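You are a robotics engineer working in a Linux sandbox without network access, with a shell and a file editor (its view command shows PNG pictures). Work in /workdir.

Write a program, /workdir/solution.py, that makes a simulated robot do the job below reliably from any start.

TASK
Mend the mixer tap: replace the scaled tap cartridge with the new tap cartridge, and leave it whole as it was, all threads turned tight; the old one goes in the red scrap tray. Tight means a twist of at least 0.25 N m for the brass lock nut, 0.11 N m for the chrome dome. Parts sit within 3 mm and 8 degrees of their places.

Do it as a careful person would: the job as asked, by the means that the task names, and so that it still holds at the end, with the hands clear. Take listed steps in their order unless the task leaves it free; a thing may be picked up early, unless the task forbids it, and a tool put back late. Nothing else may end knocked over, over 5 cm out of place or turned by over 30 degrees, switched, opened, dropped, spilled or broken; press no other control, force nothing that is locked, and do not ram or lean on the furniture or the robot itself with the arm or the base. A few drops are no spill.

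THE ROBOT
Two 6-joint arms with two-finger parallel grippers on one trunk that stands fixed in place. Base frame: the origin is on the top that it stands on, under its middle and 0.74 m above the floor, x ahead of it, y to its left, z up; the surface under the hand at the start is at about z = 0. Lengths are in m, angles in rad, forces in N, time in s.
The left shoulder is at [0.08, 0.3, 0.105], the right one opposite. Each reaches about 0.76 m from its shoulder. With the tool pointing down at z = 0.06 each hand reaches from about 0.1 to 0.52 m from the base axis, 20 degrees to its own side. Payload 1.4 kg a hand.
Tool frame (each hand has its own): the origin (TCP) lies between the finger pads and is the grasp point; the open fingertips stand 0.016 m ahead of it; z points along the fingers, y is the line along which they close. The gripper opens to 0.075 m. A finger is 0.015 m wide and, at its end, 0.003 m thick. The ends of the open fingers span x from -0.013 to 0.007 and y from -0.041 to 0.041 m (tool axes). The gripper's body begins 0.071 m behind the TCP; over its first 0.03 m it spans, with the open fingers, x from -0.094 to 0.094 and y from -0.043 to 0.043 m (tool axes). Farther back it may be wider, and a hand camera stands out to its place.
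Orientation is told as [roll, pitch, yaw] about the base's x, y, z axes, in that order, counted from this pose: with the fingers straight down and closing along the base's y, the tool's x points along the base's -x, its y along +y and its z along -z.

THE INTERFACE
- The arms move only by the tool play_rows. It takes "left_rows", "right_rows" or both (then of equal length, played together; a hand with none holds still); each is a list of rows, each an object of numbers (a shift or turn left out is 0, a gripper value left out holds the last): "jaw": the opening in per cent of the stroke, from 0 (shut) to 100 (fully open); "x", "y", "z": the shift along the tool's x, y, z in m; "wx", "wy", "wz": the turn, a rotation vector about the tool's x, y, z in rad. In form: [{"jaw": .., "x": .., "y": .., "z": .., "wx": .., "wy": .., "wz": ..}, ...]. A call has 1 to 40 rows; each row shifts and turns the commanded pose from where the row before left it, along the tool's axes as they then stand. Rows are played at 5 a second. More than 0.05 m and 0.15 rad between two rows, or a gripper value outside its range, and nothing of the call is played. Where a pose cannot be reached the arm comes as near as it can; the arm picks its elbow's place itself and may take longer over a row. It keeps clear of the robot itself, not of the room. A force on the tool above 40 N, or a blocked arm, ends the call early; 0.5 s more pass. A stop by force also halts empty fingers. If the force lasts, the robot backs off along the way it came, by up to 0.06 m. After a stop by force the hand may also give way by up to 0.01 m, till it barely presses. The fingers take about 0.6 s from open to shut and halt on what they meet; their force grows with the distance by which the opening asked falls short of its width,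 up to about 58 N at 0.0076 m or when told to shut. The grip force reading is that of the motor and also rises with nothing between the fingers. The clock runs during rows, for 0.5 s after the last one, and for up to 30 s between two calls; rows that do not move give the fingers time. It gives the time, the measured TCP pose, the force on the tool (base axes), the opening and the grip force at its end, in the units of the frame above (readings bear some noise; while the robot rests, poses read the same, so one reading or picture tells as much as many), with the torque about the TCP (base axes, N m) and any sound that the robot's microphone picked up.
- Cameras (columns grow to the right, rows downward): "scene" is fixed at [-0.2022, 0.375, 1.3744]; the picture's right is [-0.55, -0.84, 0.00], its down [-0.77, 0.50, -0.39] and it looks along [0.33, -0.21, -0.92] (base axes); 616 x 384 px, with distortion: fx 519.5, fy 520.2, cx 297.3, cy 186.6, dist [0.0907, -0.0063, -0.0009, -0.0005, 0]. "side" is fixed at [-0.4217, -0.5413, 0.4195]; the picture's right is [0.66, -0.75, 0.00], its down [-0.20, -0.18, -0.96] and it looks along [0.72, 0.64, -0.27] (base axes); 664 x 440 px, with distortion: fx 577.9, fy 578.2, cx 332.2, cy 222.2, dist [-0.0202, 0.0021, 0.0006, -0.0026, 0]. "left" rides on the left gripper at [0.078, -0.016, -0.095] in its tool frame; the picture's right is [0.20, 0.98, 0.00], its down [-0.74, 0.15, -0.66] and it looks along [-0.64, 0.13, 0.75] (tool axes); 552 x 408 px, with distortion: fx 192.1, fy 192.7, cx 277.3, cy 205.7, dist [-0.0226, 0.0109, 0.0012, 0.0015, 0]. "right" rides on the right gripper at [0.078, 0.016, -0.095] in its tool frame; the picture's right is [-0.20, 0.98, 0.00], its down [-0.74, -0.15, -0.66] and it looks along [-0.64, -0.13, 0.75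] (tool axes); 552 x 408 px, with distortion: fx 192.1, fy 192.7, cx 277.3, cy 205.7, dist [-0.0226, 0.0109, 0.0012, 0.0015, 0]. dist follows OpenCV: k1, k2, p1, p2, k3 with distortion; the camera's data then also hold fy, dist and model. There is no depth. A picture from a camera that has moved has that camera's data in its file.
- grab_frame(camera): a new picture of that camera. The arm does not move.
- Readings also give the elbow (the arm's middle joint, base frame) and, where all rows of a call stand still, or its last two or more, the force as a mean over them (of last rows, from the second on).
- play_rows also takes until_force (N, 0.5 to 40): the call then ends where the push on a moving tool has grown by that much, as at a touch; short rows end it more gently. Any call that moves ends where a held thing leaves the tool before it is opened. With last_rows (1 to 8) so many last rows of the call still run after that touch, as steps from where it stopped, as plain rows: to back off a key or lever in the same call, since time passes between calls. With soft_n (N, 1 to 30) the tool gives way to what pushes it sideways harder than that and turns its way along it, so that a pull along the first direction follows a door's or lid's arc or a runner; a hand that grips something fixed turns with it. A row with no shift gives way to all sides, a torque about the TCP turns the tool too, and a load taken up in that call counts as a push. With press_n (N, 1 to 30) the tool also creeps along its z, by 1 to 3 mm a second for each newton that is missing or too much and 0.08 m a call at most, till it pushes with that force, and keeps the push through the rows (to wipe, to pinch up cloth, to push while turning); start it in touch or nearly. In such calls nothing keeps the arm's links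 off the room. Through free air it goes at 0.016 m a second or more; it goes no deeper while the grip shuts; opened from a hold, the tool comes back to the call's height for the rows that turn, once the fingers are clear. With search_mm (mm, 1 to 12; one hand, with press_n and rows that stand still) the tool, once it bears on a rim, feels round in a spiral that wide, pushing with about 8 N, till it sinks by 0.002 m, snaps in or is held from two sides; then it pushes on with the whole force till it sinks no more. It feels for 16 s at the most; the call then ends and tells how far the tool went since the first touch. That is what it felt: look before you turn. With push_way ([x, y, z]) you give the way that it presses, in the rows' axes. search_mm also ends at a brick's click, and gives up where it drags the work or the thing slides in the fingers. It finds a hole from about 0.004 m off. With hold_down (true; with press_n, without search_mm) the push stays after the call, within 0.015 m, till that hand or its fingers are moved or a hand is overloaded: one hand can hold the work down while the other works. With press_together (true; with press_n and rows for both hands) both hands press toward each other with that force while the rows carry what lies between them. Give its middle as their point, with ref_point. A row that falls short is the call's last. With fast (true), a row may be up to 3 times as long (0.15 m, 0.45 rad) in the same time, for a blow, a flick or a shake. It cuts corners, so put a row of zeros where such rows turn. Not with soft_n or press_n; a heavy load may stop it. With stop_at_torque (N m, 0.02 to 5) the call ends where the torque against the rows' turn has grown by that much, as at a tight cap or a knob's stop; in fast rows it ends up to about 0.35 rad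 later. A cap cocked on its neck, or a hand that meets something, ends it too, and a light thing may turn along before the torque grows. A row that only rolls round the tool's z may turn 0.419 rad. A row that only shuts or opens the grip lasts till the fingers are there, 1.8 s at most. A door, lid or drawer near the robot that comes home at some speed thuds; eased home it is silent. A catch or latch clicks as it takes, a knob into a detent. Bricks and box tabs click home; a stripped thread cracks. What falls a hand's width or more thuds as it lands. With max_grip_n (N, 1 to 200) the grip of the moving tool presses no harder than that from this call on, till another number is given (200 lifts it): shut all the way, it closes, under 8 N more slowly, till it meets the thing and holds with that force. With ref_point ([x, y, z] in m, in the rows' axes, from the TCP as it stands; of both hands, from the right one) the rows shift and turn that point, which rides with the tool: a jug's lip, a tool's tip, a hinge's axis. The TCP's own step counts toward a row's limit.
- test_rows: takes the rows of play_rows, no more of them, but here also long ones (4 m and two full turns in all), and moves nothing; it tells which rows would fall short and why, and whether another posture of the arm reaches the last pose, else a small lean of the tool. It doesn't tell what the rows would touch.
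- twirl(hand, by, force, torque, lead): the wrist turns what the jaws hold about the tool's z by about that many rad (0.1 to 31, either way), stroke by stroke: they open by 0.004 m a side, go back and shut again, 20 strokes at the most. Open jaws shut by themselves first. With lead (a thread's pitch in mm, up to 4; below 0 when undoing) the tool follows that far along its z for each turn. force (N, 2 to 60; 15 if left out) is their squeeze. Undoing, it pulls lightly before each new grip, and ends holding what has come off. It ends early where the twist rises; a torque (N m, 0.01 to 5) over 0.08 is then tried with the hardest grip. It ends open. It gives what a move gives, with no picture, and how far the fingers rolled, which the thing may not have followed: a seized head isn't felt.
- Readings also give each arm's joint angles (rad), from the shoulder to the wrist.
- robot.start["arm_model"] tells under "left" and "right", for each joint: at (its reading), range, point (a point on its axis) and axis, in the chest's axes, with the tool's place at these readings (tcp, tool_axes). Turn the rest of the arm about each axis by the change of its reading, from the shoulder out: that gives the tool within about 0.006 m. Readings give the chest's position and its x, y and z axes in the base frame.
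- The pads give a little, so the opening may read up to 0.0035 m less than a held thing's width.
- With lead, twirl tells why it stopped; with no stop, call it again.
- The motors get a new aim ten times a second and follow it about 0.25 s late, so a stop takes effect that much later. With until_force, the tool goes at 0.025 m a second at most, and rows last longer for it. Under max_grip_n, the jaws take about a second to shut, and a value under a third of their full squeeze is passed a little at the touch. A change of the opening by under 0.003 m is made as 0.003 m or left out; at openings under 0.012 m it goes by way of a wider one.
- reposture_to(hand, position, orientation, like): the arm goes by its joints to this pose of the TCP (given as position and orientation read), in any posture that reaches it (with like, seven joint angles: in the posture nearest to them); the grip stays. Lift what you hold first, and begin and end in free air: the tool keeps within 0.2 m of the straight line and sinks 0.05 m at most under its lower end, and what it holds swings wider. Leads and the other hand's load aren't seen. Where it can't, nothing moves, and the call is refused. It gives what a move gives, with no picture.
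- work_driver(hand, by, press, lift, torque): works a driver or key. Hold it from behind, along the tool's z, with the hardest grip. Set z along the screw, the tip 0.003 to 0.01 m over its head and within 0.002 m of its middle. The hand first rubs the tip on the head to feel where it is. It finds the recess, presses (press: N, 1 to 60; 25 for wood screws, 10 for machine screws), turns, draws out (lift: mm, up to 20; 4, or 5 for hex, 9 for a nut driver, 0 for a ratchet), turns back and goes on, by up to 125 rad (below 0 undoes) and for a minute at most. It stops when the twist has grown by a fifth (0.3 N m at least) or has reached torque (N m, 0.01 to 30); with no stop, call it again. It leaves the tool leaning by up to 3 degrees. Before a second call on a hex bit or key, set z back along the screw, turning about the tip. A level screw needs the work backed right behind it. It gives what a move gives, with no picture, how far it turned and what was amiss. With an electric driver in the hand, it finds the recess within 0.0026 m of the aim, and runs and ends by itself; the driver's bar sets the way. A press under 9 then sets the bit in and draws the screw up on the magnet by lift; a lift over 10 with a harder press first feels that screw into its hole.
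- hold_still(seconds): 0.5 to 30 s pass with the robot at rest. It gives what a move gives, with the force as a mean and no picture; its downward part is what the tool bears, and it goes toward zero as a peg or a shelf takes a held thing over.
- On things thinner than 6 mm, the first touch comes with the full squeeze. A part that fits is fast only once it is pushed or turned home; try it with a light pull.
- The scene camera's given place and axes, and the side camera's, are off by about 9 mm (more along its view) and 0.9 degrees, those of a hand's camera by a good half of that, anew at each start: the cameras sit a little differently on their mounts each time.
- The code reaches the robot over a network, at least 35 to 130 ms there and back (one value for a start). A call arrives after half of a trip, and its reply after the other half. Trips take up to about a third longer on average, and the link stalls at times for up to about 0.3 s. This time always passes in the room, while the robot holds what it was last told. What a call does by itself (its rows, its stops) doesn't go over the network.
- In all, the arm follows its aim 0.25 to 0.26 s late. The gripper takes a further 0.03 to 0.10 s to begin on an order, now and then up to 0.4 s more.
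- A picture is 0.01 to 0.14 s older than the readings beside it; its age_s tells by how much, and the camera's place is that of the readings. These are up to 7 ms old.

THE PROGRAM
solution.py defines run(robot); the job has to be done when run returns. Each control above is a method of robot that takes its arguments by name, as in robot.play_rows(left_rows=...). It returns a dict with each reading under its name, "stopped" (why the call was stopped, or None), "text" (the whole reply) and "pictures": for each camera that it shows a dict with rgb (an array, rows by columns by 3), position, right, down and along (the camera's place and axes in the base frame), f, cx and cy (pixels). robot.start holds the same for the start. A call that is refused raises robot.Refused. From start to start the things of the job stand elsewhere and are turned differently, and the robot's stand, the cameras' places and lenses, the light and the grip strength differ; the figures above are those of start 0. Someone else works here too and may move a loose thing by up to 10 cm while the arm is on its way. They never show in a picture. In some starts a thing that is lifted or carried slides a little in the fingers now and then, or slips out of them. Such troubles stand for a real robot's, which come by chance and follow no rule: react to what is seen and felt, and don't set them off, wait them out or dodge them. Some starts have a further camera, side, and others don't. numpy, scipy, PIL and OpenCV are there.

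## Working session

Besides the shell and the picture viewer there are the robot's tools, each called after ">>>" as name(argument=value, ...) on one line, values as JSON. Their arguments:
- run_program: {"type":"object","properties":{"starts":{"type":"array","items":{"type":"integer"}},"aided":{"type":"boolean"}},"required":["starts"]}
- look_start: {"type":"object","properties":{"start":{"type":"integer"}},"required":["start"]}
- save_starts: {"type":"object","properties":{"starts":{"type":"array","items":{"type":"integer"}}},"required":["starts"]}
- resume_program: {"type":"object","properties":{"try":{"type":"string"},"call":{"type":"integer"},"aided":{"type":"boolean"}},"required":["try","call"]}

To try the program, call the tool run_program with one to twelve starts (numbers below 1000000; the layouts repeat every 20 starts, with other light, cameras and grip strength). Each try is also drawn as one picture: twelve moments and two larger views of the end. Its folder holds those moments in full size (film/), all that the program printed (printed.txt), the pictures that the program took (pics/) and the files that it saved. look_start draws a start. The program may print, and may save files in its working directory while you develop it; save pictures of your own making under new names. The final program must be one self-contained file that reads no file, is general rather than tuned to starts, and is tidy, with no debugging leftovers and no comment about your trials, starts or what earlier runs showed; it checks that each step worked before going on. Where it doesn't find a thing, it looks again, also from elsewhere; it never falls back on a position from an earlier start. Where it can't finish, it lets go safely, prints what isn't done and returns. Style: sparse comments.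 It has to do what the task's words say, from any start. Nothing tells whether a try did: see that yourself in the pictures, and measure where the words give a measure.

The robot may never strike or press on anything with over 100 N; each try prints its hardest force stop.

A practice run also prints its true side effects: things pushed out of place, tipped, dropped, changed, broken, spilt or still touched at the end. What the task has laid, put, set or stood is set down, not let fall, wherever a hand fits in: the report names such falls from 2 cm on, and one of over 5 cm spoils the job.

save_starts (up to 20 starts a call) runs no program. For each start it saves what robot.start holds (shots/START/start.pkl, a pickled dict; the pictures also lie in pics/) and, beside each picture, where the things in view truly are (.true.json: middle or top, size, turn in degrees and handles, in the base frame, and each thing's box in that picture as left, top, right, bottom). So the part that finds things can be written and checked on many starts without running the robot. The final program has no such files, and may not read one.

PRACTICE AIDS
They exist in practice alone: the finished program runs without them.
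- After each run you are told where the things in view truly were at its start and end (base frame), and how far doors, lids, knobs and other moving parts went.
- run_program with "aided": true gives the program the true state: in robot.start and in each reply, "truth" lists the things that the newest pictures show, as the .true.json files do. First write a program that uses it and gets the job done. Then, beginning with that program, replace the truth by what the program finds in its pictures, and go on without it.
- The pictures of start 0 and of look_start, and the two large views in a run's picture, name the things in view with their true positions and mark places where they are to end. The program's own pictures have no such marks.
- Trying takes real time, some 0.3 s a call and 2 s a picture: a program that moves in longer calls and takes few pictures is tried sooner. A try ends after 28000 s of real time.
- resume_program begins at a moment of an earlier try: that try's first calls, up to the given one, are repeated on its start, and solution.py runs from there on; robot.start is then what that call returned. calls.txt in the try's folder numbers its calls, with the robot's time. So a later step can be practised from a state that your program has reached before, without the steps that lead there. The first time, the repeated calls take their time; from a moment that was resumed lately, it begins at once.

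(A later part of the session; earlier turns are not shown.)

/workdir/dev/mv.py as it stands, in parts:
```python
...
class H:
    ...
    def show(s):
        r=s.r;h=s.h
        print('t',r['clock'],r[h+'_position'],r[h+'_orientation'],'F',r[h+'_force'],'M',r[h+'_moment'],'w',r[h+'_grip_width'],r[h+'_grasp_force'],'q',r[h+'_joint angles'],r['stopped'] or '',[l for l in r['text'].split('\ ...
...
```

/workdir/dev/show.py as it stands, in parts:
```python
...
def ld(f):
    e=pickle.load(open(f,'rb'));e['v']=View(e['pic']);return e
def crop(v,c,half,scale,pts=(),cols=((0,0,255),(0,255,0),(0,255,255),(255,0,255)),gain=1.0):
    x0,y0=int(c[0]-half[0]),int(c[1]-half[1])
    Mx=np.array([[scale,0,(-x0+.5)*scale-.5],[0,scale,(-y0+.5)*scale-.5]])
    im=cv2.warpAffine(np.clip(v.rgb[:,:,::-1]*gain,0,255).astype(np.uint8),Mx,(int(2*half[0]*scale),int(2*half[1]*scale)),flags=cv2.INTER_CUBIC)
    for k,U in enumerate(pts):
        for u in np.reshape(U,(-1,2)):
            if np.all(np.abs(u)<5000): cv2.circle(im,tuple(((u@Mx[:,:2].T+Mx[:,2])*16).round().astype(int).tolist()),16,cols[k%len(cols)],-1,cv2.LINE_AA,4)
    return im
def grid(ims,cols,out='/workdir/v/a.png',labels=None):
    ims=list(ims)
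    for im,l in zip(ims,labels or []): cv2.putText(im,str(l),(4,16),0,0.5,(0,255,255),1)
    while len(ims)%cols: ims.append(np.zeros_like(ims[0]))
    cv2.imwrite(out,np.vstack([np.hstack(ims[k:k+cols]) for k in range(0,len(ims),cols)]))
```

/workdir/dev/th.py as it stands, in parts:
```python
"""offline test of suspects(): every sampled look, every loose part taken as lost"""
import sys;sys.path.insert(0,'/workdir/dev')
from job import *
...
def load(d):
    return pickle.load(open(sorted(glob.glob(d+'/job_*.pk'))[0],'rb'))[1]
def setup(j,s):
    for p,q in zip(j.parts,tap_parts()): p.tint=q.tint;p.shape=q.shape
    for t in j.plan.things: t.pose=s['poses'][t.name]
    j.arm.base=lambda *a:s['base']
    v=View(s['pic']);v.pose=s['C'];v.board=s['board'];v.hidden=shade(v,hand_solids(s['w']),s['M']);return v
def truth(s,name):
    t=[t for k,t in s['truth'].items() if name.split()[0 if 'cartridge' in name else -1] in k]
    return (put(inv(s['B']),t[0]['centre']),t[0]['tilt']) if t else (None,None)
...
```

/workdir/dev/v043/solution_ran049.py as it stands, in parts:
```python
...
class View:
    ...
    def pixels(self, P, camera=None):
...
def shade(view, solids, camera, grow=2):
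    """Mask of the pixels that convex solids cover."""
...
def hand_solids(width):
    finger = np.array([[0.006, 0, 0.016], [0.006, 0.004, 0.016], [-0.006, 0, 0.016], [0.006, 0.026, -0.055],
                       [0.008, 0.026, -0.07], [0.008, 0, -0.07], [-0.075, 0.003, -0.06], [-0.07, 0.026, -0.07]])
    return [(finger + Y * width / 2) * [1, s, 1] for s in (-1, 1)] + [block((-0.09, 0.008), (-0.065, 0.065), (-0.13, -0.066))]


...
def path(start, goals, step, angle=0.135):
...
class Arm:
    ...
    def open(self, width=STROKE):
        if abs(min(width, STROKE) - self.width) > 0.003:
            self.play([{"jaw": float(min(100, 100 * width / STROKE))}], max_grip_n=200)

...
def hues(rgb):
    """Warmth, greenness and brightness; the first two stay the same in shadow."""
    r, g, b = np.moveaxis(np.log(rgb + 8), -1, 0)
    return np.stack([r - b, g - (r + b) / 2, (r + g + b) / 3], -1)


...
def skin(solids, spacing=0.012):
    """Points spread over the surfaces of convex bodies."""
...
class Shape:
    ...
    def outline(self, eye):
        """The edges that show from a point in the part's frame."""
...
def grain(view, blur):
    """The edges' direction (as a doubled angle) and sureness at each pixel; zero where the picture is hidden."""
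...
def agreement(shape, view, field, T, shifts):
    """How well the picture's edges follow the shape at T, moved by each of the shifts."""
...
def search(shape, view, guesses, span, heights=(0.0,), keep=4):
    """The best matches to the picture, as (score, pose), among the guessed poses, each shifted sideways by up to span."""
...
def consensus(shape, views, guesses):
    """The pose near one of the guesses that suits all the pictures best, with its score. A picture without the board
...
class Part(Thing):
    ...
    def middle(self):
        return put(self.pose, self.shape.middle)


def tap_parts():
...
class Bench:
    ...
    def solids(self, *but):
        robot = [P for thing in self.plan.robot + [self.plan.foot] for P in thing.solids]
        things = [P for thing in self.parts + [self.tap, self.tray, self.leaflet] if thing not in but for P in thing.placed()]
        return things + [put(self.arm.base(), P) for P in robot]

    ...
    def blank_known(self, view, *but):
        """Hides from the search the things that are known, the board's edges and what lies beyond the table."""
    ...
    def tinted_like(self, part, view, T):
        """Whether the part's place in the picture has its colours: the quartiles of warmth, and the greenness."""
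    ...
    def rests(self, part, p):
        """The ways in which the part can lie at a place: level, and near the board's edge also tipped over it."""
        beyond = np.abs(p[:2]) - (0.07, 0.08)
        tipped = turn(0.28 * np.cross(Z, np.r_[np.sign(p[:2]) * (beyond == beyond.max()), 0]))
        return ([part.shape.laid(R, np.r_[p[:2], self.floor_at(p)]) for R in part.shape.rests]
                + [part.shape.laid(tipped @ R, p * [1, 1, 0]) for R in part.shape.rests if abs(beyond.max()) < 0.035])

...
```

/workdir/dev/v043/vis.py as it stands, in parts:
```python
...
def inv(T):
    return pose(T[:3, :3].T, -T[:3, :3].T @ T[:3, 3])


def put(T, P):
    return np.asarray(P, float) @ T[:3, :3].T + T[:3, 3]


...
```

```bash
cd /workdir; dev/lg 053_start1003 '!!|-> hunt|-> pick|-> approach|== park|check_hold' 200 | head -60; echo; dev/lg 053_start1003 '-> study' 150 | awk '$5>0.3' | head -40
```

```text
446 !!MOVED tap lever [0.2 -0.154 0.014] [0.086 -0.085 0.018] 60 39 174
446 !!MOVED scaled tap [0.287 0.115 0.036] [0.288 0.109 0.036] 75 45 0
467 -> hunt lever p[23.2 -107.3 28] tilt[-2.3 4.6] yaw-20.1 true[-3.4 -95.4 -1] tilt174 yaw-20
473 -> approach lever 0.042 0.013 [-18 -17 0] 0.0307
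484 -> pick lever True
485 fetch/check_hold LOOK 84 p[25.1 -110.6 46.1] tilt[-12.9 10.6] yaw140.7 shift [0.6 -0.2 -0.3]
485 -> check_hold lever False 0.27 hold p[-3.6 0 1.2] tilt[14.2 -0]^ yaw163.7 at p[22.1 -108.2 46] tilt[-2 1.7] yaw-22.6 true[-2.7 -98.4 18] tilt174 yaw-21
485 == park t1137.6 cpu51
488 set_down/check_hold LOOK 48 p[105.4 -97.8 46] tilt[-14.5 0.1] yaw179.7 shift [-0.1 0.2 2.4]
488 -> check_hold lever False 0.32 hold p[-4 0 3.3] tilt[9.8 -0]^ yaw160.6 at p[100.7 -97.7 43.8] tilt[-4.8 0.1] yaw19.4 true[76.4 -105.8 17] tilt176 yaw18
507 -> hunt lever p[98.8 -96.2 24] tilt[-0 0] yaw17.5 true[74 -103.7 0] tilt180 yaw18
510 -> approach lever 0.042 0.026 [165 -38 0] 0.0362
528 -> pick lever True
529 fetch/check_hold LOOK 59 p[100.2 -97.8 35.1] tilt[37.9 2.2] yaw3.6 shift [0.7 -0.1 -0.3]
529 -> check_hold lever False 0.5 hold p[-9.4 0 -3.3] tilt[35.2 -0]^ yaw-14 at p[105.5 -97.4 43.5] tilt[2.9 0.1] yaw20.5 true[73.6 -105.1 18] tilt180 yaw18
529 == park t1203.9 cpu78
532 set_down/check_hold LOOK 139 p[49.9 -129.3 45.6] tilt[-38.5 0] yaw0.1 shift [1.4 2.5 1.2]
532 -> check_hold lever False 0.41 hold p[-9.4 0 -2.2] tilt[37 -0]^ yaw-13.6 at p[58.6 -129.2 41.5] tilt[-75.5 -0.1]> yaw4.4 true[40.6 -135.5 16] tilt104 yaw4
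620 -> hunt lever p[-5.5 218 15.6] tilt[75.6 -14.4]> yaw-19.2 true[10.7 -184.9 -11] tilt90 yaw137
623 -> approach lever 0.027 0.026 [180 -13 0] 0.0395
634 -> pick lever False
667 !!TEXT the right forearm leant on something up to 4 N
670 !!TEXT the right forearm leant on something up to 4 N
674 -> hunt lever p[-4.4 217.7 17.9] tilt[68.8 -13.9]> yaw56.5 true[10.7 -184.9 -11] tilt90 yaw137
677 !!TEXT the right forearm leant on something up to 5 N
677 -> approach lever 0.027 0.026 [180 -13 0] 0.0423
679 -> pick lever False
692 !!TEXT right hand out of reach approached as far as the arm can: row 2 (row 2: the arm would meet the other arm; short by 0.004 m and 0 rad)
780 !!TEXT right hand out of reach approached as far as the arm can: row 14 (row 14: the arm would meet the other arm; short by 0.006 m and 0.087 rad)
789 -> hunt lever p[21.2 101.4 8.8] tilt[9.2 72.5]> yaw7.4 true[10.7 -184.9 -11] tilt90 yaw137
792 -> approach lever 0.027 0.026 [0 0 0] 0.0408
816 -> pick lever False
820 !!MOVED scaled tap [0.288 0.109 0.036] [0.283 0.104 0.036] 45 45 0
820 !!MOVED red scrap tray [0.287 0.112 0.014] [0.282 0.104 0.014] 45 43 0
844 !!TEXT right hand out of reach approached as far as the arm can: row 1 (row 1: the arm would meet the other arm; short by 0.006 m and 0.017 rad)
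979 -> hunt lever p[38.5 -174.1 21.7] tilt[-46.4 43.6]> yaw136.4 true[10.7 -184.9 -11] tilt90 yaw137
998 -> approach lever none
998 !!SETBACK the hand has no room at the lever
1071 -> hunt lever p[36.9 -173.8 20.1] tilt[-46.9 43.1]> yaw124.7 true[10.7 -184.9 -11] tilt90 yaw137
1085 -> approach lever none
1085 !!SETBACK the hand has no room at the lever
1245 !!TEXT the right forearm leant on something up to 9 N
1246 -> hunt lever p[-1.3 211.3 17.5] tilt[64.2 -17.2]> yaw50.8 true[10.7 -184.9 -11] tilt90 yaw137
1253 -> approach lever 0.027 0.026 [180 -13 0] 0.0426
1273 -> pick lever False
1365 !!TEXT the right forearm leant on something up to 7 N
1385 -> hunt lever p[-2.8 207 20.4] tilt[64.9 -16.7]> yaw55.2 true[10.7 -184.9 -11] tilt90 yaw137
1388 -> approach lever 0.027 0.026 [180 -25 0] 0.0436
1390 -> pick lever False
1429 !!TEXT the right forearm leant on something up to 5 N
1432 !!TEXT the right forearm leant on something up to 5 N
1564 -> hunt lever p[37 -172.2 18.4] tilt[-47.8 42.1]> yaw150.8 true[10.7 -184.9 -11] tilt90 yaw137
1571 -> approach lever 0.027 0.026 [180 19 0] 0.0394
1573 !!TEXT right hand out of reach approached as far as the arm can: row 2 (row 2: the arm would meet the robot's body; short by 0.008 m and 0.017 rad)
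1576 !!TEXT right hand out of reach approached as far as the arm can: row 1 (row 1: the arm would meet the robot's body; short by 0.01 m and 0.035 rad)
1579 !!TEXT right hand out of reach approached as far as the arm can: row 1 (row 1: the arm would meet the robot's body; short by 0.018 m and 0.052 rad)
1582 !!TEXT right hand out of reach approached as far as the arm can: row 1 (row 1: the arm would meet the robot's body; short by 0.012 m and 0.035 rad)
1584 !!TEXT right hand out of reach approached as far as the arm can: row 1 (row 1: the arm would meet the robot's body; short by 0.017 m and 0.017 rad)
1587 !!TEXT right hand out of reach approached as far as the arm can: row 1 (row 1: the arm would meet the robot's body; short by 0.014 m and 0.017 rad)
1590 !!TEXT right hand out of reach approached as far as the arm can: row 1 (row 1: the arm would meet the robot's body; short by 0.017 m and 0.017 rad)

455 -> study lever 0.52 p[23.2 -107.3 28] tilt[-2.3 4.6] yaw-20.1 true[-3.4 -95.4 -1] tilt174 yaw-20
507 -> study lever 0.67 p[98.8 -96.2 24] tilt[-0 0] yaw17.5 true[74 -103.7 0] tilt180 yaw18
552 -> study lever 0.41 p[38.2 -173.8 20.1] tilt[-45 44.8]> yaw149.8 true[10.7 -184.9 -11] tilt90 yaw137
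573 -> study lever 0.33 p[48.1 -60.1 13.7] tilt[7.6 -82.4]> yaw-82.4 true[10.7 -184.9 -11] tilt90 yaw137
594 -> study lever 0.39 p[24.8 92.6 9.7] tilt[-0 90]> yaw-90 true[10.7 -184.9 -11] tilt90 yaw137
620 -> study lever 0.47 p[-5.5 218 15.6] tilt[75.6 -14.4]> yaw-19.2 true[10.7 -184.9 -11] tilt90 yaw137
647 -> study lever 0.54 p[-4.4 217.7 17.9] tilt[68.8 -13.9]> yaw56.5 true[10.7 -184.9 -11] tilt90 yaw137
674 -> study lever 0.37 p[-8.3 215.4 13.7] tilt[82.4 -7.6]> yaw-7.6 true[10.7 -184.9 -11] tilt90 yaw137
697 -> study lever 0.46 p[-2.3 217.5 13.6] tilt[75.3 -14]> yaw16 true[10.7 -184.9 -11] tilt90 yaw137
706 -> study lever 0.48 p[21.2 101.4 8.8] tilt[9.2 72.5]> yaw7.4 true[10.7 -184.9 -11] tilt90 yaw137
945 -> study lever 0.43 p[37.2 -174.3 21.7] tilt[-46.4 43.6]> yaw136.4 true[10.7 -184.9 -11] tilt90 yaw137
951 -> study lever 0.32 p[-57.9 -3.6 25.5] tilt[-64.8 -1.3]> yaw-108.9 true[10.7 -184.9 -11] tilt90 yaw137
979 -> study lever 0.52 p[38.5 -174.1 21.7] tilt[-46.4 43.6]> yaw136.4 true[10.7 -184.9 -11] tilt90 yaw137
1015 -> study lever 0.52 p[36.9 -173.8 20.1] tilt[-46.9 43.1]> yaw124.7 true[10.7 -184.9 -11] tilt90 yaw137
1028 -> study lever 0.5 p[37.6 -173.5 19.7] tilt[-46.4 43.6]> yaw136.4 true[10.7 -184.9 -11] tilt90 yaw137
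1043 -> study lever 0.34 p[-13.1 -66.2 21.2] tilt[0 -71.7]> yaw-153.6 true[10.7 -184.9 -11] tilt90 yaw137
1099 -> study lever 0.51 p[36.9 -173.9 20.7] tilt[-46.4 43.6]> yaw136.4 true[10.7 -184.9 -11] tilt90 yaw137
1111 -> study lever 0.35 p[-14.6 -65.2 20.2] tilt[0 -71.7]> yaw-153.6 true[10.7 -184.9 -11] tilt90 yaw137
1129 -> study lever 0.32 p[-57 -0.7 25.1] tilt[-67.1 0]> yaw-111.9 true[10.7 -184.9 -11] tilt90 yaw137
1170 -> study lever 0.39 p[68.6 78.7 10.5] tilt[18.1 71.5]> yaw-44.3 true[10.7 -184.9 -11] tilt90 yaw137
1246 -> study lever 0.52 p[-1.3 211.3 17.5] tilt[64.2 -17.2]> yaw50.8 true[10.7 -184.9 -11] tilt90 yaw137
1286 -> study lever 0.51 p[-2.8 207 20.4] tilt[64.9 -16.7]> yaw55.2 true[10.7 -184.9 -11] tilt90 yaw137
1385 -> study lever 0.46 p[0.2 208.1 12.7] tilt[70.7 -16.6]> yaw14.2 true[10.7 -184.9 -11] tilt90 yaw137
1535 -> study lever 0.43 p[38.1 -174.7 20.7] tilt[-47.5 42.5]> yaw137.5 true[10.7 -184.9 -11] tilt90 yaw137
1548 -> study lever 0.45 p[37 -172.2 18.4] tilt[-47.8 42.1]> yaw150.8 true[10.7 -184.9 -11] tilt90 yaw137
1608 -> study lever 0.41 p[37.8 -174 19.7] tilt[-46.4 43.6]> yaw136.4 true[10.7 -184.9 -11] tilt90 yaw137
1623 -> study lever 0.34 p[-16.5 -65.1 18.8] tilt[-0.1 -74]> yaw-165.5 true[10.7 -184.9 -11] tilt90 yaw137
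1636 -> study lever 0.4 p[32.6 -177.5 17.1] tilt[-43.5 46.3]> yaw148.8 true[10.7 -184.9 -11] tilt90 yaw137
1860 -> study lever 0.48 p[37.7 -174.2 20.7] tilt[-46.4 43.6]> yaw136.4 true[10.7 -184.9 -11] tilt90 yaw137
1872 -> study lever 0.43 p[38.2 -174.5 19.7] tilt[-46 44]> yaw136 true[10.7 -184.9 -11] tilt90 yaw137
1881 -> study lever 0.48 p[38.8 -175.1 21.4] tilt[-45 44.8]> yaw105.3 true[10.7 -184.9 -11] tilt90 yaw137
1902 -> study lever 0.31 p[41.9 -62.6 17.6] tilt[1 -69.8]> yaw-29.9 true[10.7 -184.9 -11] tilt90 yaw137
1911 -> study lever 0.34 p[-12.7 -65 19.8] tilt[0.5 -73.8]> yaw-133.7 true[10.7 -184.9 -11] tilt90 yaw137
1945 -> study lever 0.39 p[236.3 -162.7 18.6] tilt[-76 -1.4]> yaw-107.7 true[10.7 -184.9 -11] tilt90 yaw137
2024 -> study lever 0.39 p[7.6 93.1 15.6] tilt[10 79.9]> yaw69.6 true[10.7 -184.9 -11] tilt90 yaw137
2128 -> study lever 0.45 p[17.1 93.2 10] tilt[11.5 72.1]> yaw28.8 true[10.7 -184.9 -11] tilt90 yaw137
2181 -> study lever 0.4 p[37.7 -174 19.7] tilt[-46 44]> yaw136 true[10.7 -184.9 -11] tilt90 yaw137
2199 -> study lever 0.35 p[-14 -67.3 24.2] tilt[0 -71.7]> yaw-153.6 true[10.7 -184.9 -11] tilt90 yaw137
2214 -> study lever 0.34 p[-13.7 -65 18.2] tilt[-0.7 -71.7]> yaw-148.3 true[10.7 -184.9 -11] tilt90 yaw137
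2220 -> study lever 0.32 p[50.8 -62.1 20.8] tilt[5.7 -72.9]> yaw-23.5 true[10.7 -184.9 -11] tilt90 yaw137
```

```bash
cd /workdir; dev/lg 053_start1003 . 130 | awk '$1>=608 && $1<=650' | grep -v 'settle' | head -40; cat dev/show.py | head -20; ls runs/053_start1003/my_06*.pkl | head -30 | xargs -n1 basename | tr '\n' ' '
```

```text
610 face/travel t1484.2 p[-105.1 19.8 102.7] tilt[0.4 -0.4] yaw13.8 off [-1.3 1.4 2.3] F [0.4 1.5 0.1] Mz 0 w 0.0748 g 0.1
611 matches/lookouts LOOK 142 p[-102.7 21.7 103.4] tilt[0.7 0.3] yaw13.5 shift [2.3 1.9 0.7]
611 -> suspects lever (0.43 [6 194 21])
613 face/travel t1505.4 p[-8.7 182.7 108.1] tilt[-1.1 4.8] yaw-15.4 off [-1.4 -0.8 -3.1] F [-0.9 -2.2 -0.3] Mz 0 w 0.0748 g 0.1
614 matches/study LOOK 116 p[-7.5 182.9 108.8] tilt[-1.4 4.8] yaw-15.5 shift [1.2 0.2 0.7]
616 face/travel t1510.8 p[17.3 176.7 105.2] tilt[-1.7 12.5] yaw75.6 off [0.2 1.2 -0.2] F [-0.2 -3.4 -2.1] Mz -0.04 w 0.0748 g 0.1
617 matches/study LOOK 0 p[15.3 176.6 104.7] tilt[-1.7 12.5] yaw75.8 shift [-2 -0.1 -0.6]
619 face/travel t1516.4 p[25.4 201.8 104.4] tilt[-1.4 13.7] yaw149 off [-1.4 -0.8 0.6] F [-0.7 1.5 0.3] Mz 0 w 0.0748 g 0.1
620 matches/study LOOK 55 p[29.5 202.3 109.8] tilt[-1 14.3] yaw149.1 shift [4.1 0.4 5.4]
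620 -> study lever 0.47 p[-5.5 218 15.6] tilt[75.6 -14.4]> yaw-19.2 true[10.7 -184.9 -11] tilt90 yaw137
620 -> hunt lever p[-5.5 218 15.6] tilt[75.6 -14.4]> yaw-19.2 true[10.7 -184.9 -11] tilt90 yaw137
621 approach/open t1520.5 p[29.2 202 109.6] tilt[-1 14.1] yaw149.1 off [-5.2 -0.9 -4.6] F [-1.8 -5.7 -2.4] Mz -0.03 w 0.0528 g 0
623 approach/travel t1523.7 p[5.2 208.9 66.4] tilt[2.6 15.3] yaw75.9 off [1.5 2.3 0.3] F [-1.4 0.3 -0.3] Mz -0.02 w 0.0528 g 0
623 -> approach lever 0.027 0.026 [180 -13 0] 0.0395
624 fetch/pick LOOK 0 p[1.8 208.4 62.5] tilt[2.3 15] yaw76 shift [-3.4 -0.5 -3.9]
624 -> sight lever True 0.42 p[2.5 230 21.5] tilt[71.9 -18.1]> yaw-23 true[10.7 -184.9 -11] tilt90 yaw137
627 fetch/pick LOOK 0 p[14.3 222.6 73.6] tilt[2.9 18.9] yaw72.1 shift [-0.3 -0 -0.3]
627 -> sight lever True 0.41 p[2.8 230.9 22] tilt[67.9 -22.1]> yaw-26.9 true[10.7 -184.9 -11] tilt90 yaw137
633 fetch/pick LOOK 0 p[14.2 224.6 35.3] tilt[4.1 15.6] yaw68.2 shift [-0.2 -0 -0.2]
633 -> sight lever False 0.31 p[2.8 230.9 22] tilt[67.9 -22.1]> yaw-26.9 true[10.7 -184.9 -11] tilt90 yaw137
634 pick/withdraw t1531.6 p[12.9 218.4 73.2] tilt[4 17] yaw68.1 off [-0.6 -0.6 -2.1] F [2.6 4.1 0.6] Mz 0.03 w 0.0528 g 0.1
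634 -> pick lever False
634 == hunt lever t1531.6 cpu260
635 hunt/open t1533 p[13.2 217.8 72.9] tilt[4 16.7] yaw68.1 off [-0.8 0.1 -1.8] F [-0.9 -1.9 -0.5] Mz -0.02 w 0.0748 g 0.1
637 face/travel t1538 p[-3.8 207.3 103.4] tilt[-2.1 15.6] yaw45.9 off [-1 2 1.6] F [-0.9 -1.7 0.3] Mz 0.03 w 0.0748 g 0.1
638 matches/lookouts LOOK 55 p[-4.8 207.2 105.2] tilt[-2.3 15.8] yaw46.3 shift [-1 -0.1 1.8]
638 -> suspects lever (0.45 [5 212 21]) (0.42 [22 104 23]) (0.37 [68 103 21]) (0.35 [-18 206 21])
640 face/travel t1561 p[22.5 202 96.4] tilt[-2.1 16.7] yaw105.1 off [0.3 2 8.6] F [-1.5 -5.3 -2.9] Mz -0.02 w 0.0748 g 0
641 matches/study LOOK 0 p[22.8 201.9 94.8] tilt[-2 16.5] yaw104.9 shift [0.3 -0.1 -1.6]
643 face/travel t1566.7 p[13.7 230.1 107] tilt[-1.7 12.9] yaw-165 off [-1.3 -0 -2] F [0 1.3 0.8] Mz 0 w 0.0748 g 0
644 matches/study LOOK 116 p[14.3 229.8 103.9] tilt[-1.6 12.5] yaw-165 shift [0.6 -0.3 -3.1]
646 face/travel t1575.8 p[-3.3 191.4 96.4] tilt[-1.1 7.7] yaw15 off [0 2.3 8.6] F [-1.1 0.2 0.1] Mz 0.02 w 0.0748 g 0
647 matches/study LOOK 107 p[-2.5 191.8 97.4] tilt[-0.8 8] yaw15.2 shift [0.7 0.4 1]
647 -> study lever 0.54 p[-4.4 217.7 17.9] tilt[68.8 -13.9]> yaw56.5 true[10.7 -184.9 -11] tilt90 yaw137
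649 face/travel t1583 p[4.9 94.1 108.5] tilt[0 -0.3] yaw-14.9 off [1.3 -1.8 -3.5] F [1.2 2.2 0.9] Mz 0.01 w 0.0748 g 0.1
650 matches/study LOOK 167 p[6.4 94 109.1] tilt[-0.6 -0.3] yaw-15.5 shift [1.5 -0.1 0.6]
from vis import *
import pickle
def ld(f):
    e=pickle.load(open(f,'rb'));e['v']=View(e['pic']);return e
def crop(v,c,half,scale,pts=(),cols=((0,0,255),(0,255,0),(0,255,255),(255,0,255)),gain=1.0):
    x0,y0=int(c[0]-half[0]),int(c[1]-half[1])
    Mx=np.array([[scale,0,(-x0+.5)*scale-.5],[0,scale,(-y0+.5)*scale-.5]])
    im=cv2.warpAffine(np.clip(v.rgb[:,:,::-1]*gain,0,255).astype(np.uint8),Mx,(int(2*half[0]*scale),int(2*half[1]*scale)),flags=cv2.INTER_CUBIC)
    for k,U in enumerate(pts):
        for u in np.reshape(U,(-1,2)):
            if np.all(np.abs(u)<5000): cv2.circle(im,tuple(((u@Mx[:,:2].T+Mx[:,2])*16).round().astype(int).tolist()),16,cols[k%len(cols)],-1,cv2.LINE_AA,4)
    return im
def grid(ims,cols,out='/workdir/v/a.png',labels=None):
    ims=list(ims)
    for im,l in zip(ims,labels or []): cv2.putText(im,str(l),(4,16),0,0.5,(0,255,255),1)
    while len(ims)%cols: ims.append(np.zeros_like(ims[0]))
    cv2.imwrite(out,np.vstack([np.hstack(ims[k:k+cols]) for k in range(0,len(ims),cols)]))
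my_0600.pkl my_0603.pkl my_0607.pkl my_0611.pkl my_0614.pkl my_0617.pkl my_0620.pkl my_0624.pkl my_0627.pkl my_0633.pkl my_0638.pkl my_0641.pkl my_0644.pkl my_0647.pkl my_0650.pkl my_0653.pkl my_0656.pkl my_0659.pkl my_0662.pkl my_0665.pkl my_0668.pkl my_0671.pkl my_0674.pkl my_0678.pkl my_0683.pkl my_0686.pkl my_0690.pkl my_0697.pkl 
```

```bash
cd /workdir/dev; cat th.py; cat > /tmp/ph.py <<'E'
import sys;sys.path.insert(0,'/workdir/dev')
import show,job,pickle,numpy as np
from job import *
s,j=pickle.load(open('/workdir/runs/053_start1003/job_0634_hunt.pk','rb'))
ims=[];lab=[]
for ns,p in (((641,644,647),(5,212,21)),((546,549,552),(30,-168,21)),((700,703,706),(22,104,23))):
    views=[];found=[];p=np.array(p)/1000
    for n in ns:
        try:e=show.ld(f'/workdir/runs/053_start1003/my_{n:04d}.pkl')
        except Exception as x: print(x);continue
        v=e['v'];v.pose=e['C'];v.board=e['board'];v.hidden=shade(v,hand_solids(e['w']),e['M']);j.lever.pose=None
        views.append(j.blank_known(v,j.leaflet,j.lever));found+=[T for _,T in search(LEVER,v,j.rests(j.lever,p),0.022,keep=12)]
    sc,T=consensus(LEVER,views,found);print(sc,T[:3,3],[j.tinted_like(j.lever,v,T) for v in views])
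    for v in views:
        uv=v.pixels(put(T,LEVER.outline((inv(T)@v.pose)[:3,3]).P));ims.append(show.crop(v,uv.mean(0),(66,52),3,[uv]));lab.append(round(float(agreement(LEVER,v,grain(v,0),T,np.zeros((1,3)))[0]),2))
show.grid(ims,3,labels=lab)
E
python /tmp/ph.py
```

```text
"""offline test of suspects(): every sampled look, every loose part taken as lost"""
import sys;sys.path.insert(0,'/workdir/dev')
from job import *
import pickle,glob,dbg,time
def load(d):
    return pickle.load(open(sorted(glob.glob(d+'/job_*.pk'))[0],'rb'))[1]
def setup(j,s):
    for p,q in zip(j.parts,tap_parts()): p.tint=q.tint;p.shape=q.shape
    for t in j.plan.things: t.pose=s['poses'][t.name]
    j.arm.base=lambda *a:s['base']
    v=View(s['pic']);v.pose=s['C'];v.board=s['board'];v.hidden=shade(v,hand_solids(s['w']),s['M']);return v
def truth(s,name):
    t=[t for k,t in s['truth'].items() if name.split()[0 if 'cartridge' in name else -1] in k]
    return (put(inv(s['B']),t[0]['centre']),t[0]['tilt']) if t else (None,None)
def cells_of(j,v):
    cells=put(inv(j.to_scene),FLOOR[::10,::10][j.survey.top[::10,::10]]);cells=np.array([p+Z*(j.floor_at(p)+.018) for p in cells])
    uv=v.pixels(cells);return cells[v.inside(uv,12)&(np.linalg.norm((cells-v.pose[:3,3])[:,:2],axis=1)<.27)&(v.sample(uv,cv2.blur(v.hidden,(25,25)))<.9)]
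if __name__=='__main__':
  for d in sorted(glob.glob(f'/workdir/runs/{sys.argv[1]}*')):
    hunts=[(int(l.split()[0]),' '.join(l.split()[3:-2])) for l in open(d+'/log.txt') if '== hunt' in l]
    if not hunts or '034_start30' in d: continue
    j=load(d)
    for f in sorted(glob.glob(d+'/my_*.pkl')):
        s=pickle.load(open(f,'rb'));n=int(f[-8:-4])
        if not re.search('study|lookouts',s['who']) or s['held']: continue
        name=[h for c,h in hunts if c<=n][-1];v=setup(j,s);part=[p for p in j.parts if p.name==name][0]
        j.blank_known(v,part);t=time.time();r=j.suspects(part,v,cells_of(j,v));p,tilt=truth(s,name)
        good=[x for x,q in r if p is not None and np.linalg.norm((q-p)[:2])<(.04 if 'lever' in name else .025)];bad=[(round(float(x),2),(q*1000).round().astype(int).tolist()) for x,q in r if x not in good]
        print(d[-9:],n,name[:6],tilt,'true',np.round(good[:1],2),'false',bad[:2],f'{time.time()-t:.0f}s')
0.542918024805429 [-0.00293586  0.21585131  0.01691235] [np.True_, np.False_, np.True_]
0.41125239728348345 [ 0.0383085  -0.17412064  0.02008427] [np.True_, np.True_, np.True_]
0.47183547683522536 [0.02112746 0.10134352 0.01397708] [np.False_, np.False_, np.True_]
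```

View /workdir/v/a.png

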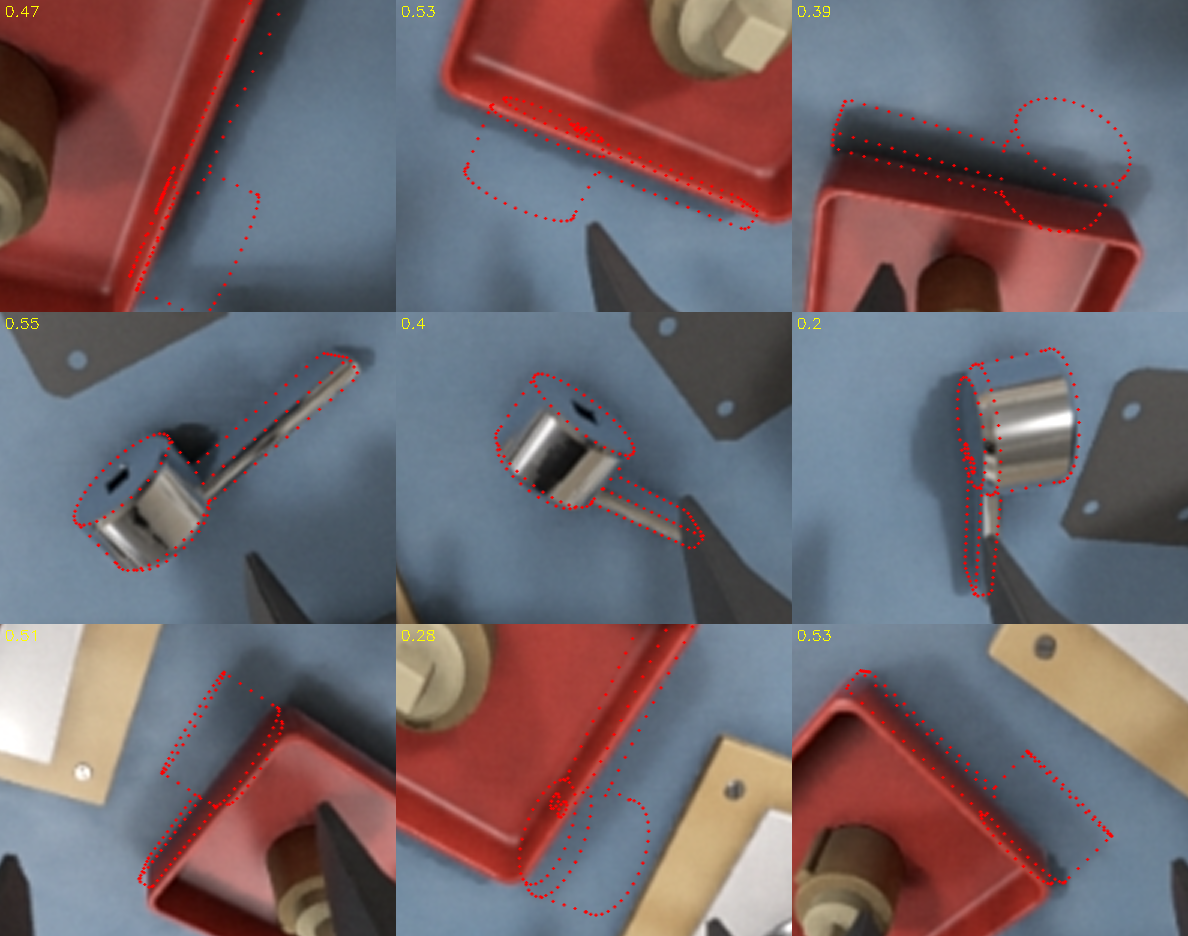

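```bash
cd /workdir/dev; cat > st.py <<'E'
"""re-runs logged studies offline; keeps the views' hues inside the found pose"""
import sys;sys.path.insert(0,'/workdir/dev')
from th import *
import os
out=[];k=0
for d in sorted(glob.glob('/workdir/runs/0[345]*')):
    if not os.path.exists(d+'/log.txt') or int(d.split('/')[-1][:3])<35 or not glob.glob(d+'/my_*.pkl'): continue
    looks=[];j=None
    for l in open(d+'/log.txt'):
        if 'study LOOK' in l: looks.append(int(l.split()[0]))
        m=re.match(r'(\d+) -> study (.*) ([\d.]+) p\[(.*?)\] tilt\[(.*?)\](.?) yaw(\S+)',l)
        if '-> study' in l:
            ns,looks=looks,[]
            if not m or float(m[3])<0.32: continue
            p=np.array(eval(m[4]))/1000
            if p[2]>0.05: continue
            k+=1
            if k%2!=int(sys.argv[1]): continue
            try:
                j=j or load(d);part=[q for q in j.parts if q.name==m[2]][0];views=[];found=[]
                for n in ns:
                    s=pickle.load(open(f'{d}/my_{n:04d}.pkl','rb'));v=setup(j,s)
                    if not views: p[:2]+=np.sin(np.radians(eval(m[5])))*part.shape.middle[2]
                    views.append(j.blank_known(v,j.leaflet,part));found+=[T for _,T in search(part.shape,v,j.rests(part,p),0.012,keep=6)]
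                sc,T=consensus(part.shape,views,found)
            except Exception as e: print(d,m[1],repr(e)[:80]);continue
            q,tilt=truth(s,part.name);c=put(T,(part.shape.skin.min(0)+part.shape.skin.max(0))/2)
            out.append(dict(d=d,ns=ns,name=part.name,score=sc,T=T,err=None if q is None else np.linalg.norm((q-c)[:2]),tilt=tilt,hidden=[v.hidden>0.5 for v in views]))
            print(d[-12:],m[1],part.name,round(sc,2),out[-1]['err'],flush=True)
for o in out: o['hidden']=[np.packbits(h) for h in o['hidden']]
pickle.dump(out,open(f'/tmp/st{sys.argv[1]}.pkl','wb'))
E
cat ../runs/0[345]*/log.txt | grep -- '-> study' | grep -vc ' 0\.[012][0-9]* p\| None'; (timeout 3000 python st.py 0 > /tmp/st0.txt 2>&1 &) ; timeout 570 python st.py 1 > /tmp/st1.txt 2>&1; wc -l /tmp/st?.txt; tail -n 3 /tmp/st?.txt
```

```text
369
  144 /tmp/st0.txt
  146 /tmp/st1.txt
  290 total
==> /tmp/st0.txt <==
53_start1003 2128 lever 0.44 0.2882687477616886
53_start1003 2199 lever 0.35 0.1061735881167973
53_start1003 2220 lever 0.34 0.111327560531117

==> /tmp/st1.txt <==
53_start1003 2214 lever 0.35 0.10862044247246856
53_start1003 2245 lever 0.38 0.22381819817884746
53_start1003 2417 lever 0.52 0.002882134865845471
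```

```bash
cd /workdir/dev; ls /tmp/st?.pkl; cat > st2.py <<'E'
import sys;sys.path.insert(0,'/workdir/dev')
from th import *
O=pickle.load(open('/tmp/st0.pkl','rb'))+pickle.load(open('/tmp/st1.pkl','rb'))
parts={p.name:p for p in tap_parts()}
def tint(part,v,T,solids,nored):
    inside=cv2.erode(shade(v,[put(T,P) for P in solids],v.pose,0),np.ones((3,3)))>v.hidden
    h=hues(v.smooth);n=inside.sum()
    if nored: inside&=cv2.dilate(np.uint8((h[...,1]<-.12)&(h[...,0]>.15)),np.ones((5,5)))==0
    hue=h[inside]
    if len(hue)<30: return np.full(5,np.nan)
    return np.r_[np.quantile(hue[:,0],[.25,.75]),np.median(hue[:,1]),np.ptp(np.quantile(hue[:,2],[.05,.95])),len(hue)/n]
for o in O:
    part=parts[o['name']];o['f']=[]
    for n,h in zip(o['ns'],o['hidden']):
        s=pickle.load(open(f"{o['d']}/my_{n:04d}.pkl",'rb'));v=View(s['pic']);v.pose=s['C'];v.hidden=np.unpackbits(h)[:v.hidden.size].reshape(v.hidden.shape)*1.
        o['f'].append([tint(part,v,o['T'],so,r) for so,r in ((part.solids,0),(part.solids,1),(part.solids[:1],1))])
    o['f']=np.array(o['f']);o['ok']=np.all((o['f'][...,:3]>part.tint[0])&(o['f'][...,:3]<part.tint[1]),2);del o['hidden']
pickle.dump(O,open('/tmp/st.pkl','wb'))
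for name in parts:
    for kind,sel in (('true',lambda e:e is not None and e<.012),('false',lambda e:e is not None and e>.04),('unseen',lambda e:e is None)):
        L=[o for o in O if o['name']==name and sel(o['err'])]
        if L: print(name,kind,len(L),'pass',np.sum([o['ok'].mean(0)>=.5 for o in L],0),'views',np.vstack([o['ok'] for o in L]).mean(0).round(2),'score q',np.quantile([o['score'] for o in L],[0,.1,.5,.9,1]).round(2))
E
python st2.py
```

```text
/tmp/st0.pkl
/tmp/st1.pkl
lever true 74 pass [74 74 74] views [1. 1. 1.] score q [0.38 0.43 0.55 0.63 0.7 ]
lever false 69 pass [50 47 36] views [0.64 0.62 0.48] score q [0.27 0.31 0.38 0.48 0.58]
dome true 22 pass [22 22 22] views [1. 1. 1.] score q [0.56 0.6  0.67 0.73 0.77]
dome false 6 pass [6 6 6] views [0.93 0.93 0.93] score q [0.3  0.31 0.34 0.35 0.36]
dome unseen 2 pass [2 2 2] views [1. 1. 1.] score q [0.37 0.39 0.48 0.57 0.6 ]
lock nut true 21 pass [21 21 21] views [1. 1. 1.] score q [0.63 0.71 0.82 0.9  0.91]
lock nut unseen 8 pass [8 8 8] views [0.79 0.79 0.79] score q [0.25 0.29 0.36 0.78 0.79]
scaled cartridge true 30 pass [30 30 30] views [0.97 0.97 0.93] score q [0.4  0.45 0.52 0.59 0.62]
new cartridge true 33 pass [33 33 33] views [1. 1. 1.] score q [0.47 0.51 0.65 0.71 0.74]
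```

```bash
cd /workdir/dev; python - <<'E'
import pickle,numpy as np
np.set_printoptions(precision=2,suppress=True,linewidth=200)
O=pickle.load(open('/tmp/st.pkl','rb'))
for name in ('lever','dome'):
  for kind,sel in (('true',lambda e:e is not None and e<.012),('false',lambda e:e is not None and e>.04)):
    L=[o for o in O if o['name']==name and sel(o['err'])]
    F=np.vstack([o['f'][:,2] for o in L]);print(name,kind);print(np.nanquantile(F,[0,.02,.1,.5,.9,.98,1],axis=0).T)
for o in O:
    if o['name']=='lever' and (o['err'] or 0)>.04 and o['ok'][:,2].mean()>=.5 and o['score']>.36: print(o['d'][-13:],o['ns'],round(o['score'],2),(o['T'][:3,3]*1000).round(),o['f'][:,2,:4].round(2).tolist())
E
```

```text
lever true
[[-0.43 -0.35 -0.3  -0.01  0.07  0.1   0.11]
 [-0.11 -0.05  0.01  0.09  0.16  0.18  0.22]
 [-0.01 -0.01  0.    0.01  0.03  0.03  0.04]
 [ 0.33  0.45  0.82  1.16  1.56  1.73  2.03]
 [ 0.87  0.92  0.94  1.    1.    1.    1.  ]]
lever false
[[-0.4  -0.35 -0.31 -0.21  0.3   0.42  0.43]
 [-0.35 -0.3  -0.28 -0.13  0.5   0.56  0.59]
 [-0.   -0.    0.    0.01  0.06  0.07  0.1 ]
 [ 0.07  0.1   0.14  0.53  1.11  1.29  1.46]
 [ 0.13  0.48  0.62  1.    1.    1.    1.  ]]
dome true
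[[-0.36 -0.36 -0.32 -0.19 -0.04  0.03  0.03]
 [-0.12 -0.07 -0.01  0.07  0.12  0.17  0.19]
 [-0.02 -0.01 -0.01  0.01  0.02  0.02  0.03]
 [ 0.89  1.07  1.21  1.69  2.65  2.86  2.94]
 [ 0.89  0.97  0.98  1.    1.    1.    1.  ]]
dome false
[[-0.4  -0.39 -0.36 -0.02  0.02  0.05  0.06]
 [-0.29 -0.15  0.22  0.37  0.41  0.42  0.42]
 [-0.    0.    0.01  0.04  0.07  0.08  0.08]
 [ 0.26  0.27  0.36  0.66  1.14  1.32  1.34]
 [ 1.    1.    1.    1.    1.    1.    1.  ]]
/037_start208 [1018, 1021, 1024] 0.42 [-17. 288.  21.] [[-0.2, -0.18, 0.01, 0.1], [-0.21, -0.19, 0.0, 0.13], [-0.22, -0.21, -0.0, 0.21]]
/037_start208 [1450, 1453, 1456] 0.41 [-51. 236.  14.] [[-0.19, -0.16, 0.01, 0.11], [-0.21, -0.2, 0.0, 0.24], [-0.24, -0.23, 0.0, 0.28]]
/037_start208 [2163, 2166, 2169] 0.48 [-153.  361.   13.] [[-0.18, -0.17, 0.0, 0.91], [-0.19, -0.17, 0.0, 0.37], [-0.26, -0.23, 0.02, 0.28]]
/037_start208 [2217, 2220, 2223] 0.44 [-19. 283.  12.] [[-0.23, -0.22, -0.0, 0.28], [-0.19, -0.16, 0.0, 0.13], [-0.21, -0.19, -0.0, 0.16]]
/037_start208 [2657, 2661, 2664] 0.38 [-284. -261.   16.] [[0.15, 0.18, 0.02, 0.56], [0.13, 0.24, 0.01, 0.67], [0.13, 0.22, 0.01, 0.35]]
/037_start208 [3006, 3009, 3012] 0.48 [-148.  364.   12.] [[-0.18, -0.16, 0.0, 0.87], [-0.24, -0.22, 0.01, 0.33], [-0.23, -0.17, 0.0, 0.81]]
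053_start1003 [1939, 1942, 1945] 0.38 [ 236. -161.   21.] [[-0.28, 0.03, 0.01, 0.33], [0.07, 0.14, 0.0, 0.38], [0.2, 0.21, 0.02, 0.13]]
053_start1003 [2248, 2251, 2254] 0.37 [ 242. -373.   18.] [[0.21, 0.22, 0.02, 0.13], [0.17, 0.19, 0.02, 0.07], [-0.28, 0.12, 0.02, 0.33]]
/037_start208 [648, 651, 654] 0.43 [-20. 284.  15.] [[-0.23, -0.22, -0.0, 0.26], [-0.19, -0.16, 0.0, 0.12], [-0.2, -0.19, -0.0, 0.14]]
/037_start208 [814, 817, 820] 0.42 [-11. 299.  15.] [[-0.21, -0.19, 0.01, 0.12], [-0.21, -0.19, 0.0, 0.25], [-0.23, -0.22, -0.0, 0.28]]
/037_start208 [1047, 1050, 1053] 0.48 [-140.  365.   13.] [[-0.18, -0.15, 0.0, 0.5], [-0.19, -0.17, 0.0, 0.88], [-0.25, -0.23, 0.01, 0.3]]
/037_start208 [1254, 1257, 1260] 0.43 [-21. 285.  17.] [[-0.19, -0.15, 0.0, 0.14], [-0.21, -0.19, -0.0, 0.16], [-0.22, -0.21, -0.0, 0.29]]
/037_start208 [1338] 0.46 [-288.  186.   16.] [[0.11, 0.15, 0.01, 0.58]]
/037_start208 [1781, 1784, 1787] 0.46 [-178.  310.   10.] [[-0.17, -0.13, 0.0, 0.69], [-0.24, -0.21, 0.01, 0.49], [-0.19, -0.17, 0.01, 0.88]]
/037_start208 [1860, 1863, 1866] 0.42 [-318. -403.   14.] [[0.13, 0.28, 0.01, 0.66], [0.13, 0.14, 0.01, 0.79], [-0.2, 0.18, 0.01, 0.98]]
/037_start208 [1983, 1986, 1989] 0.45 [-12. 293.  15.] [[-0.23, -0.22, -0.0, 0.25], [-0.21, -0.2, 0.0, 0.18], [-0.21, -0.2, 0.01, 0.1]]
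/037_start208 [2647] 0.51 [-277. -397.   26.] [[-0.26, 0.13, 0.01, 0.6]]
/037_start208 [2667, 2670, 2673] 0.39 [-281. -236.   23.] [[0.13, 0.14, 0.01, 0.75], [-0.2, 0.14, 0.01, 0.72], [0.13, 0.14, 0.01, 0.85]]
/037_start208 [3317, 3320, 3344] 0.37 [-416. -411.   20.] [[-0.19, -0.16, 0.0, 0.15], [-0.21, 0.14, 0.01, 0.78], [-0.23, -0.2, 0.01, 0.5]]
/037_start209 [730, 733, 736] 0.36 [-54.  14.  20.] [[-0.05, 0.45, 0.03, 1.28], [-0.04, 0.36, 0.03, 1.46], [-0.01, -0.0, 0.01, 0.23]]
/038_start213 [469] 0.47 [141. 223.  12.] [[-0.19, -0.16, 0.02, 0.28]]
053_start1003 [2239, 2242, 2245] 0.38 [ 238. -147.   22.] [[-0.28, 0.2, 0.01, 0.32], [0.08, 0.15, 0.01, 0.33], [0.2, 0.21, 0.02, 0.12]]
```

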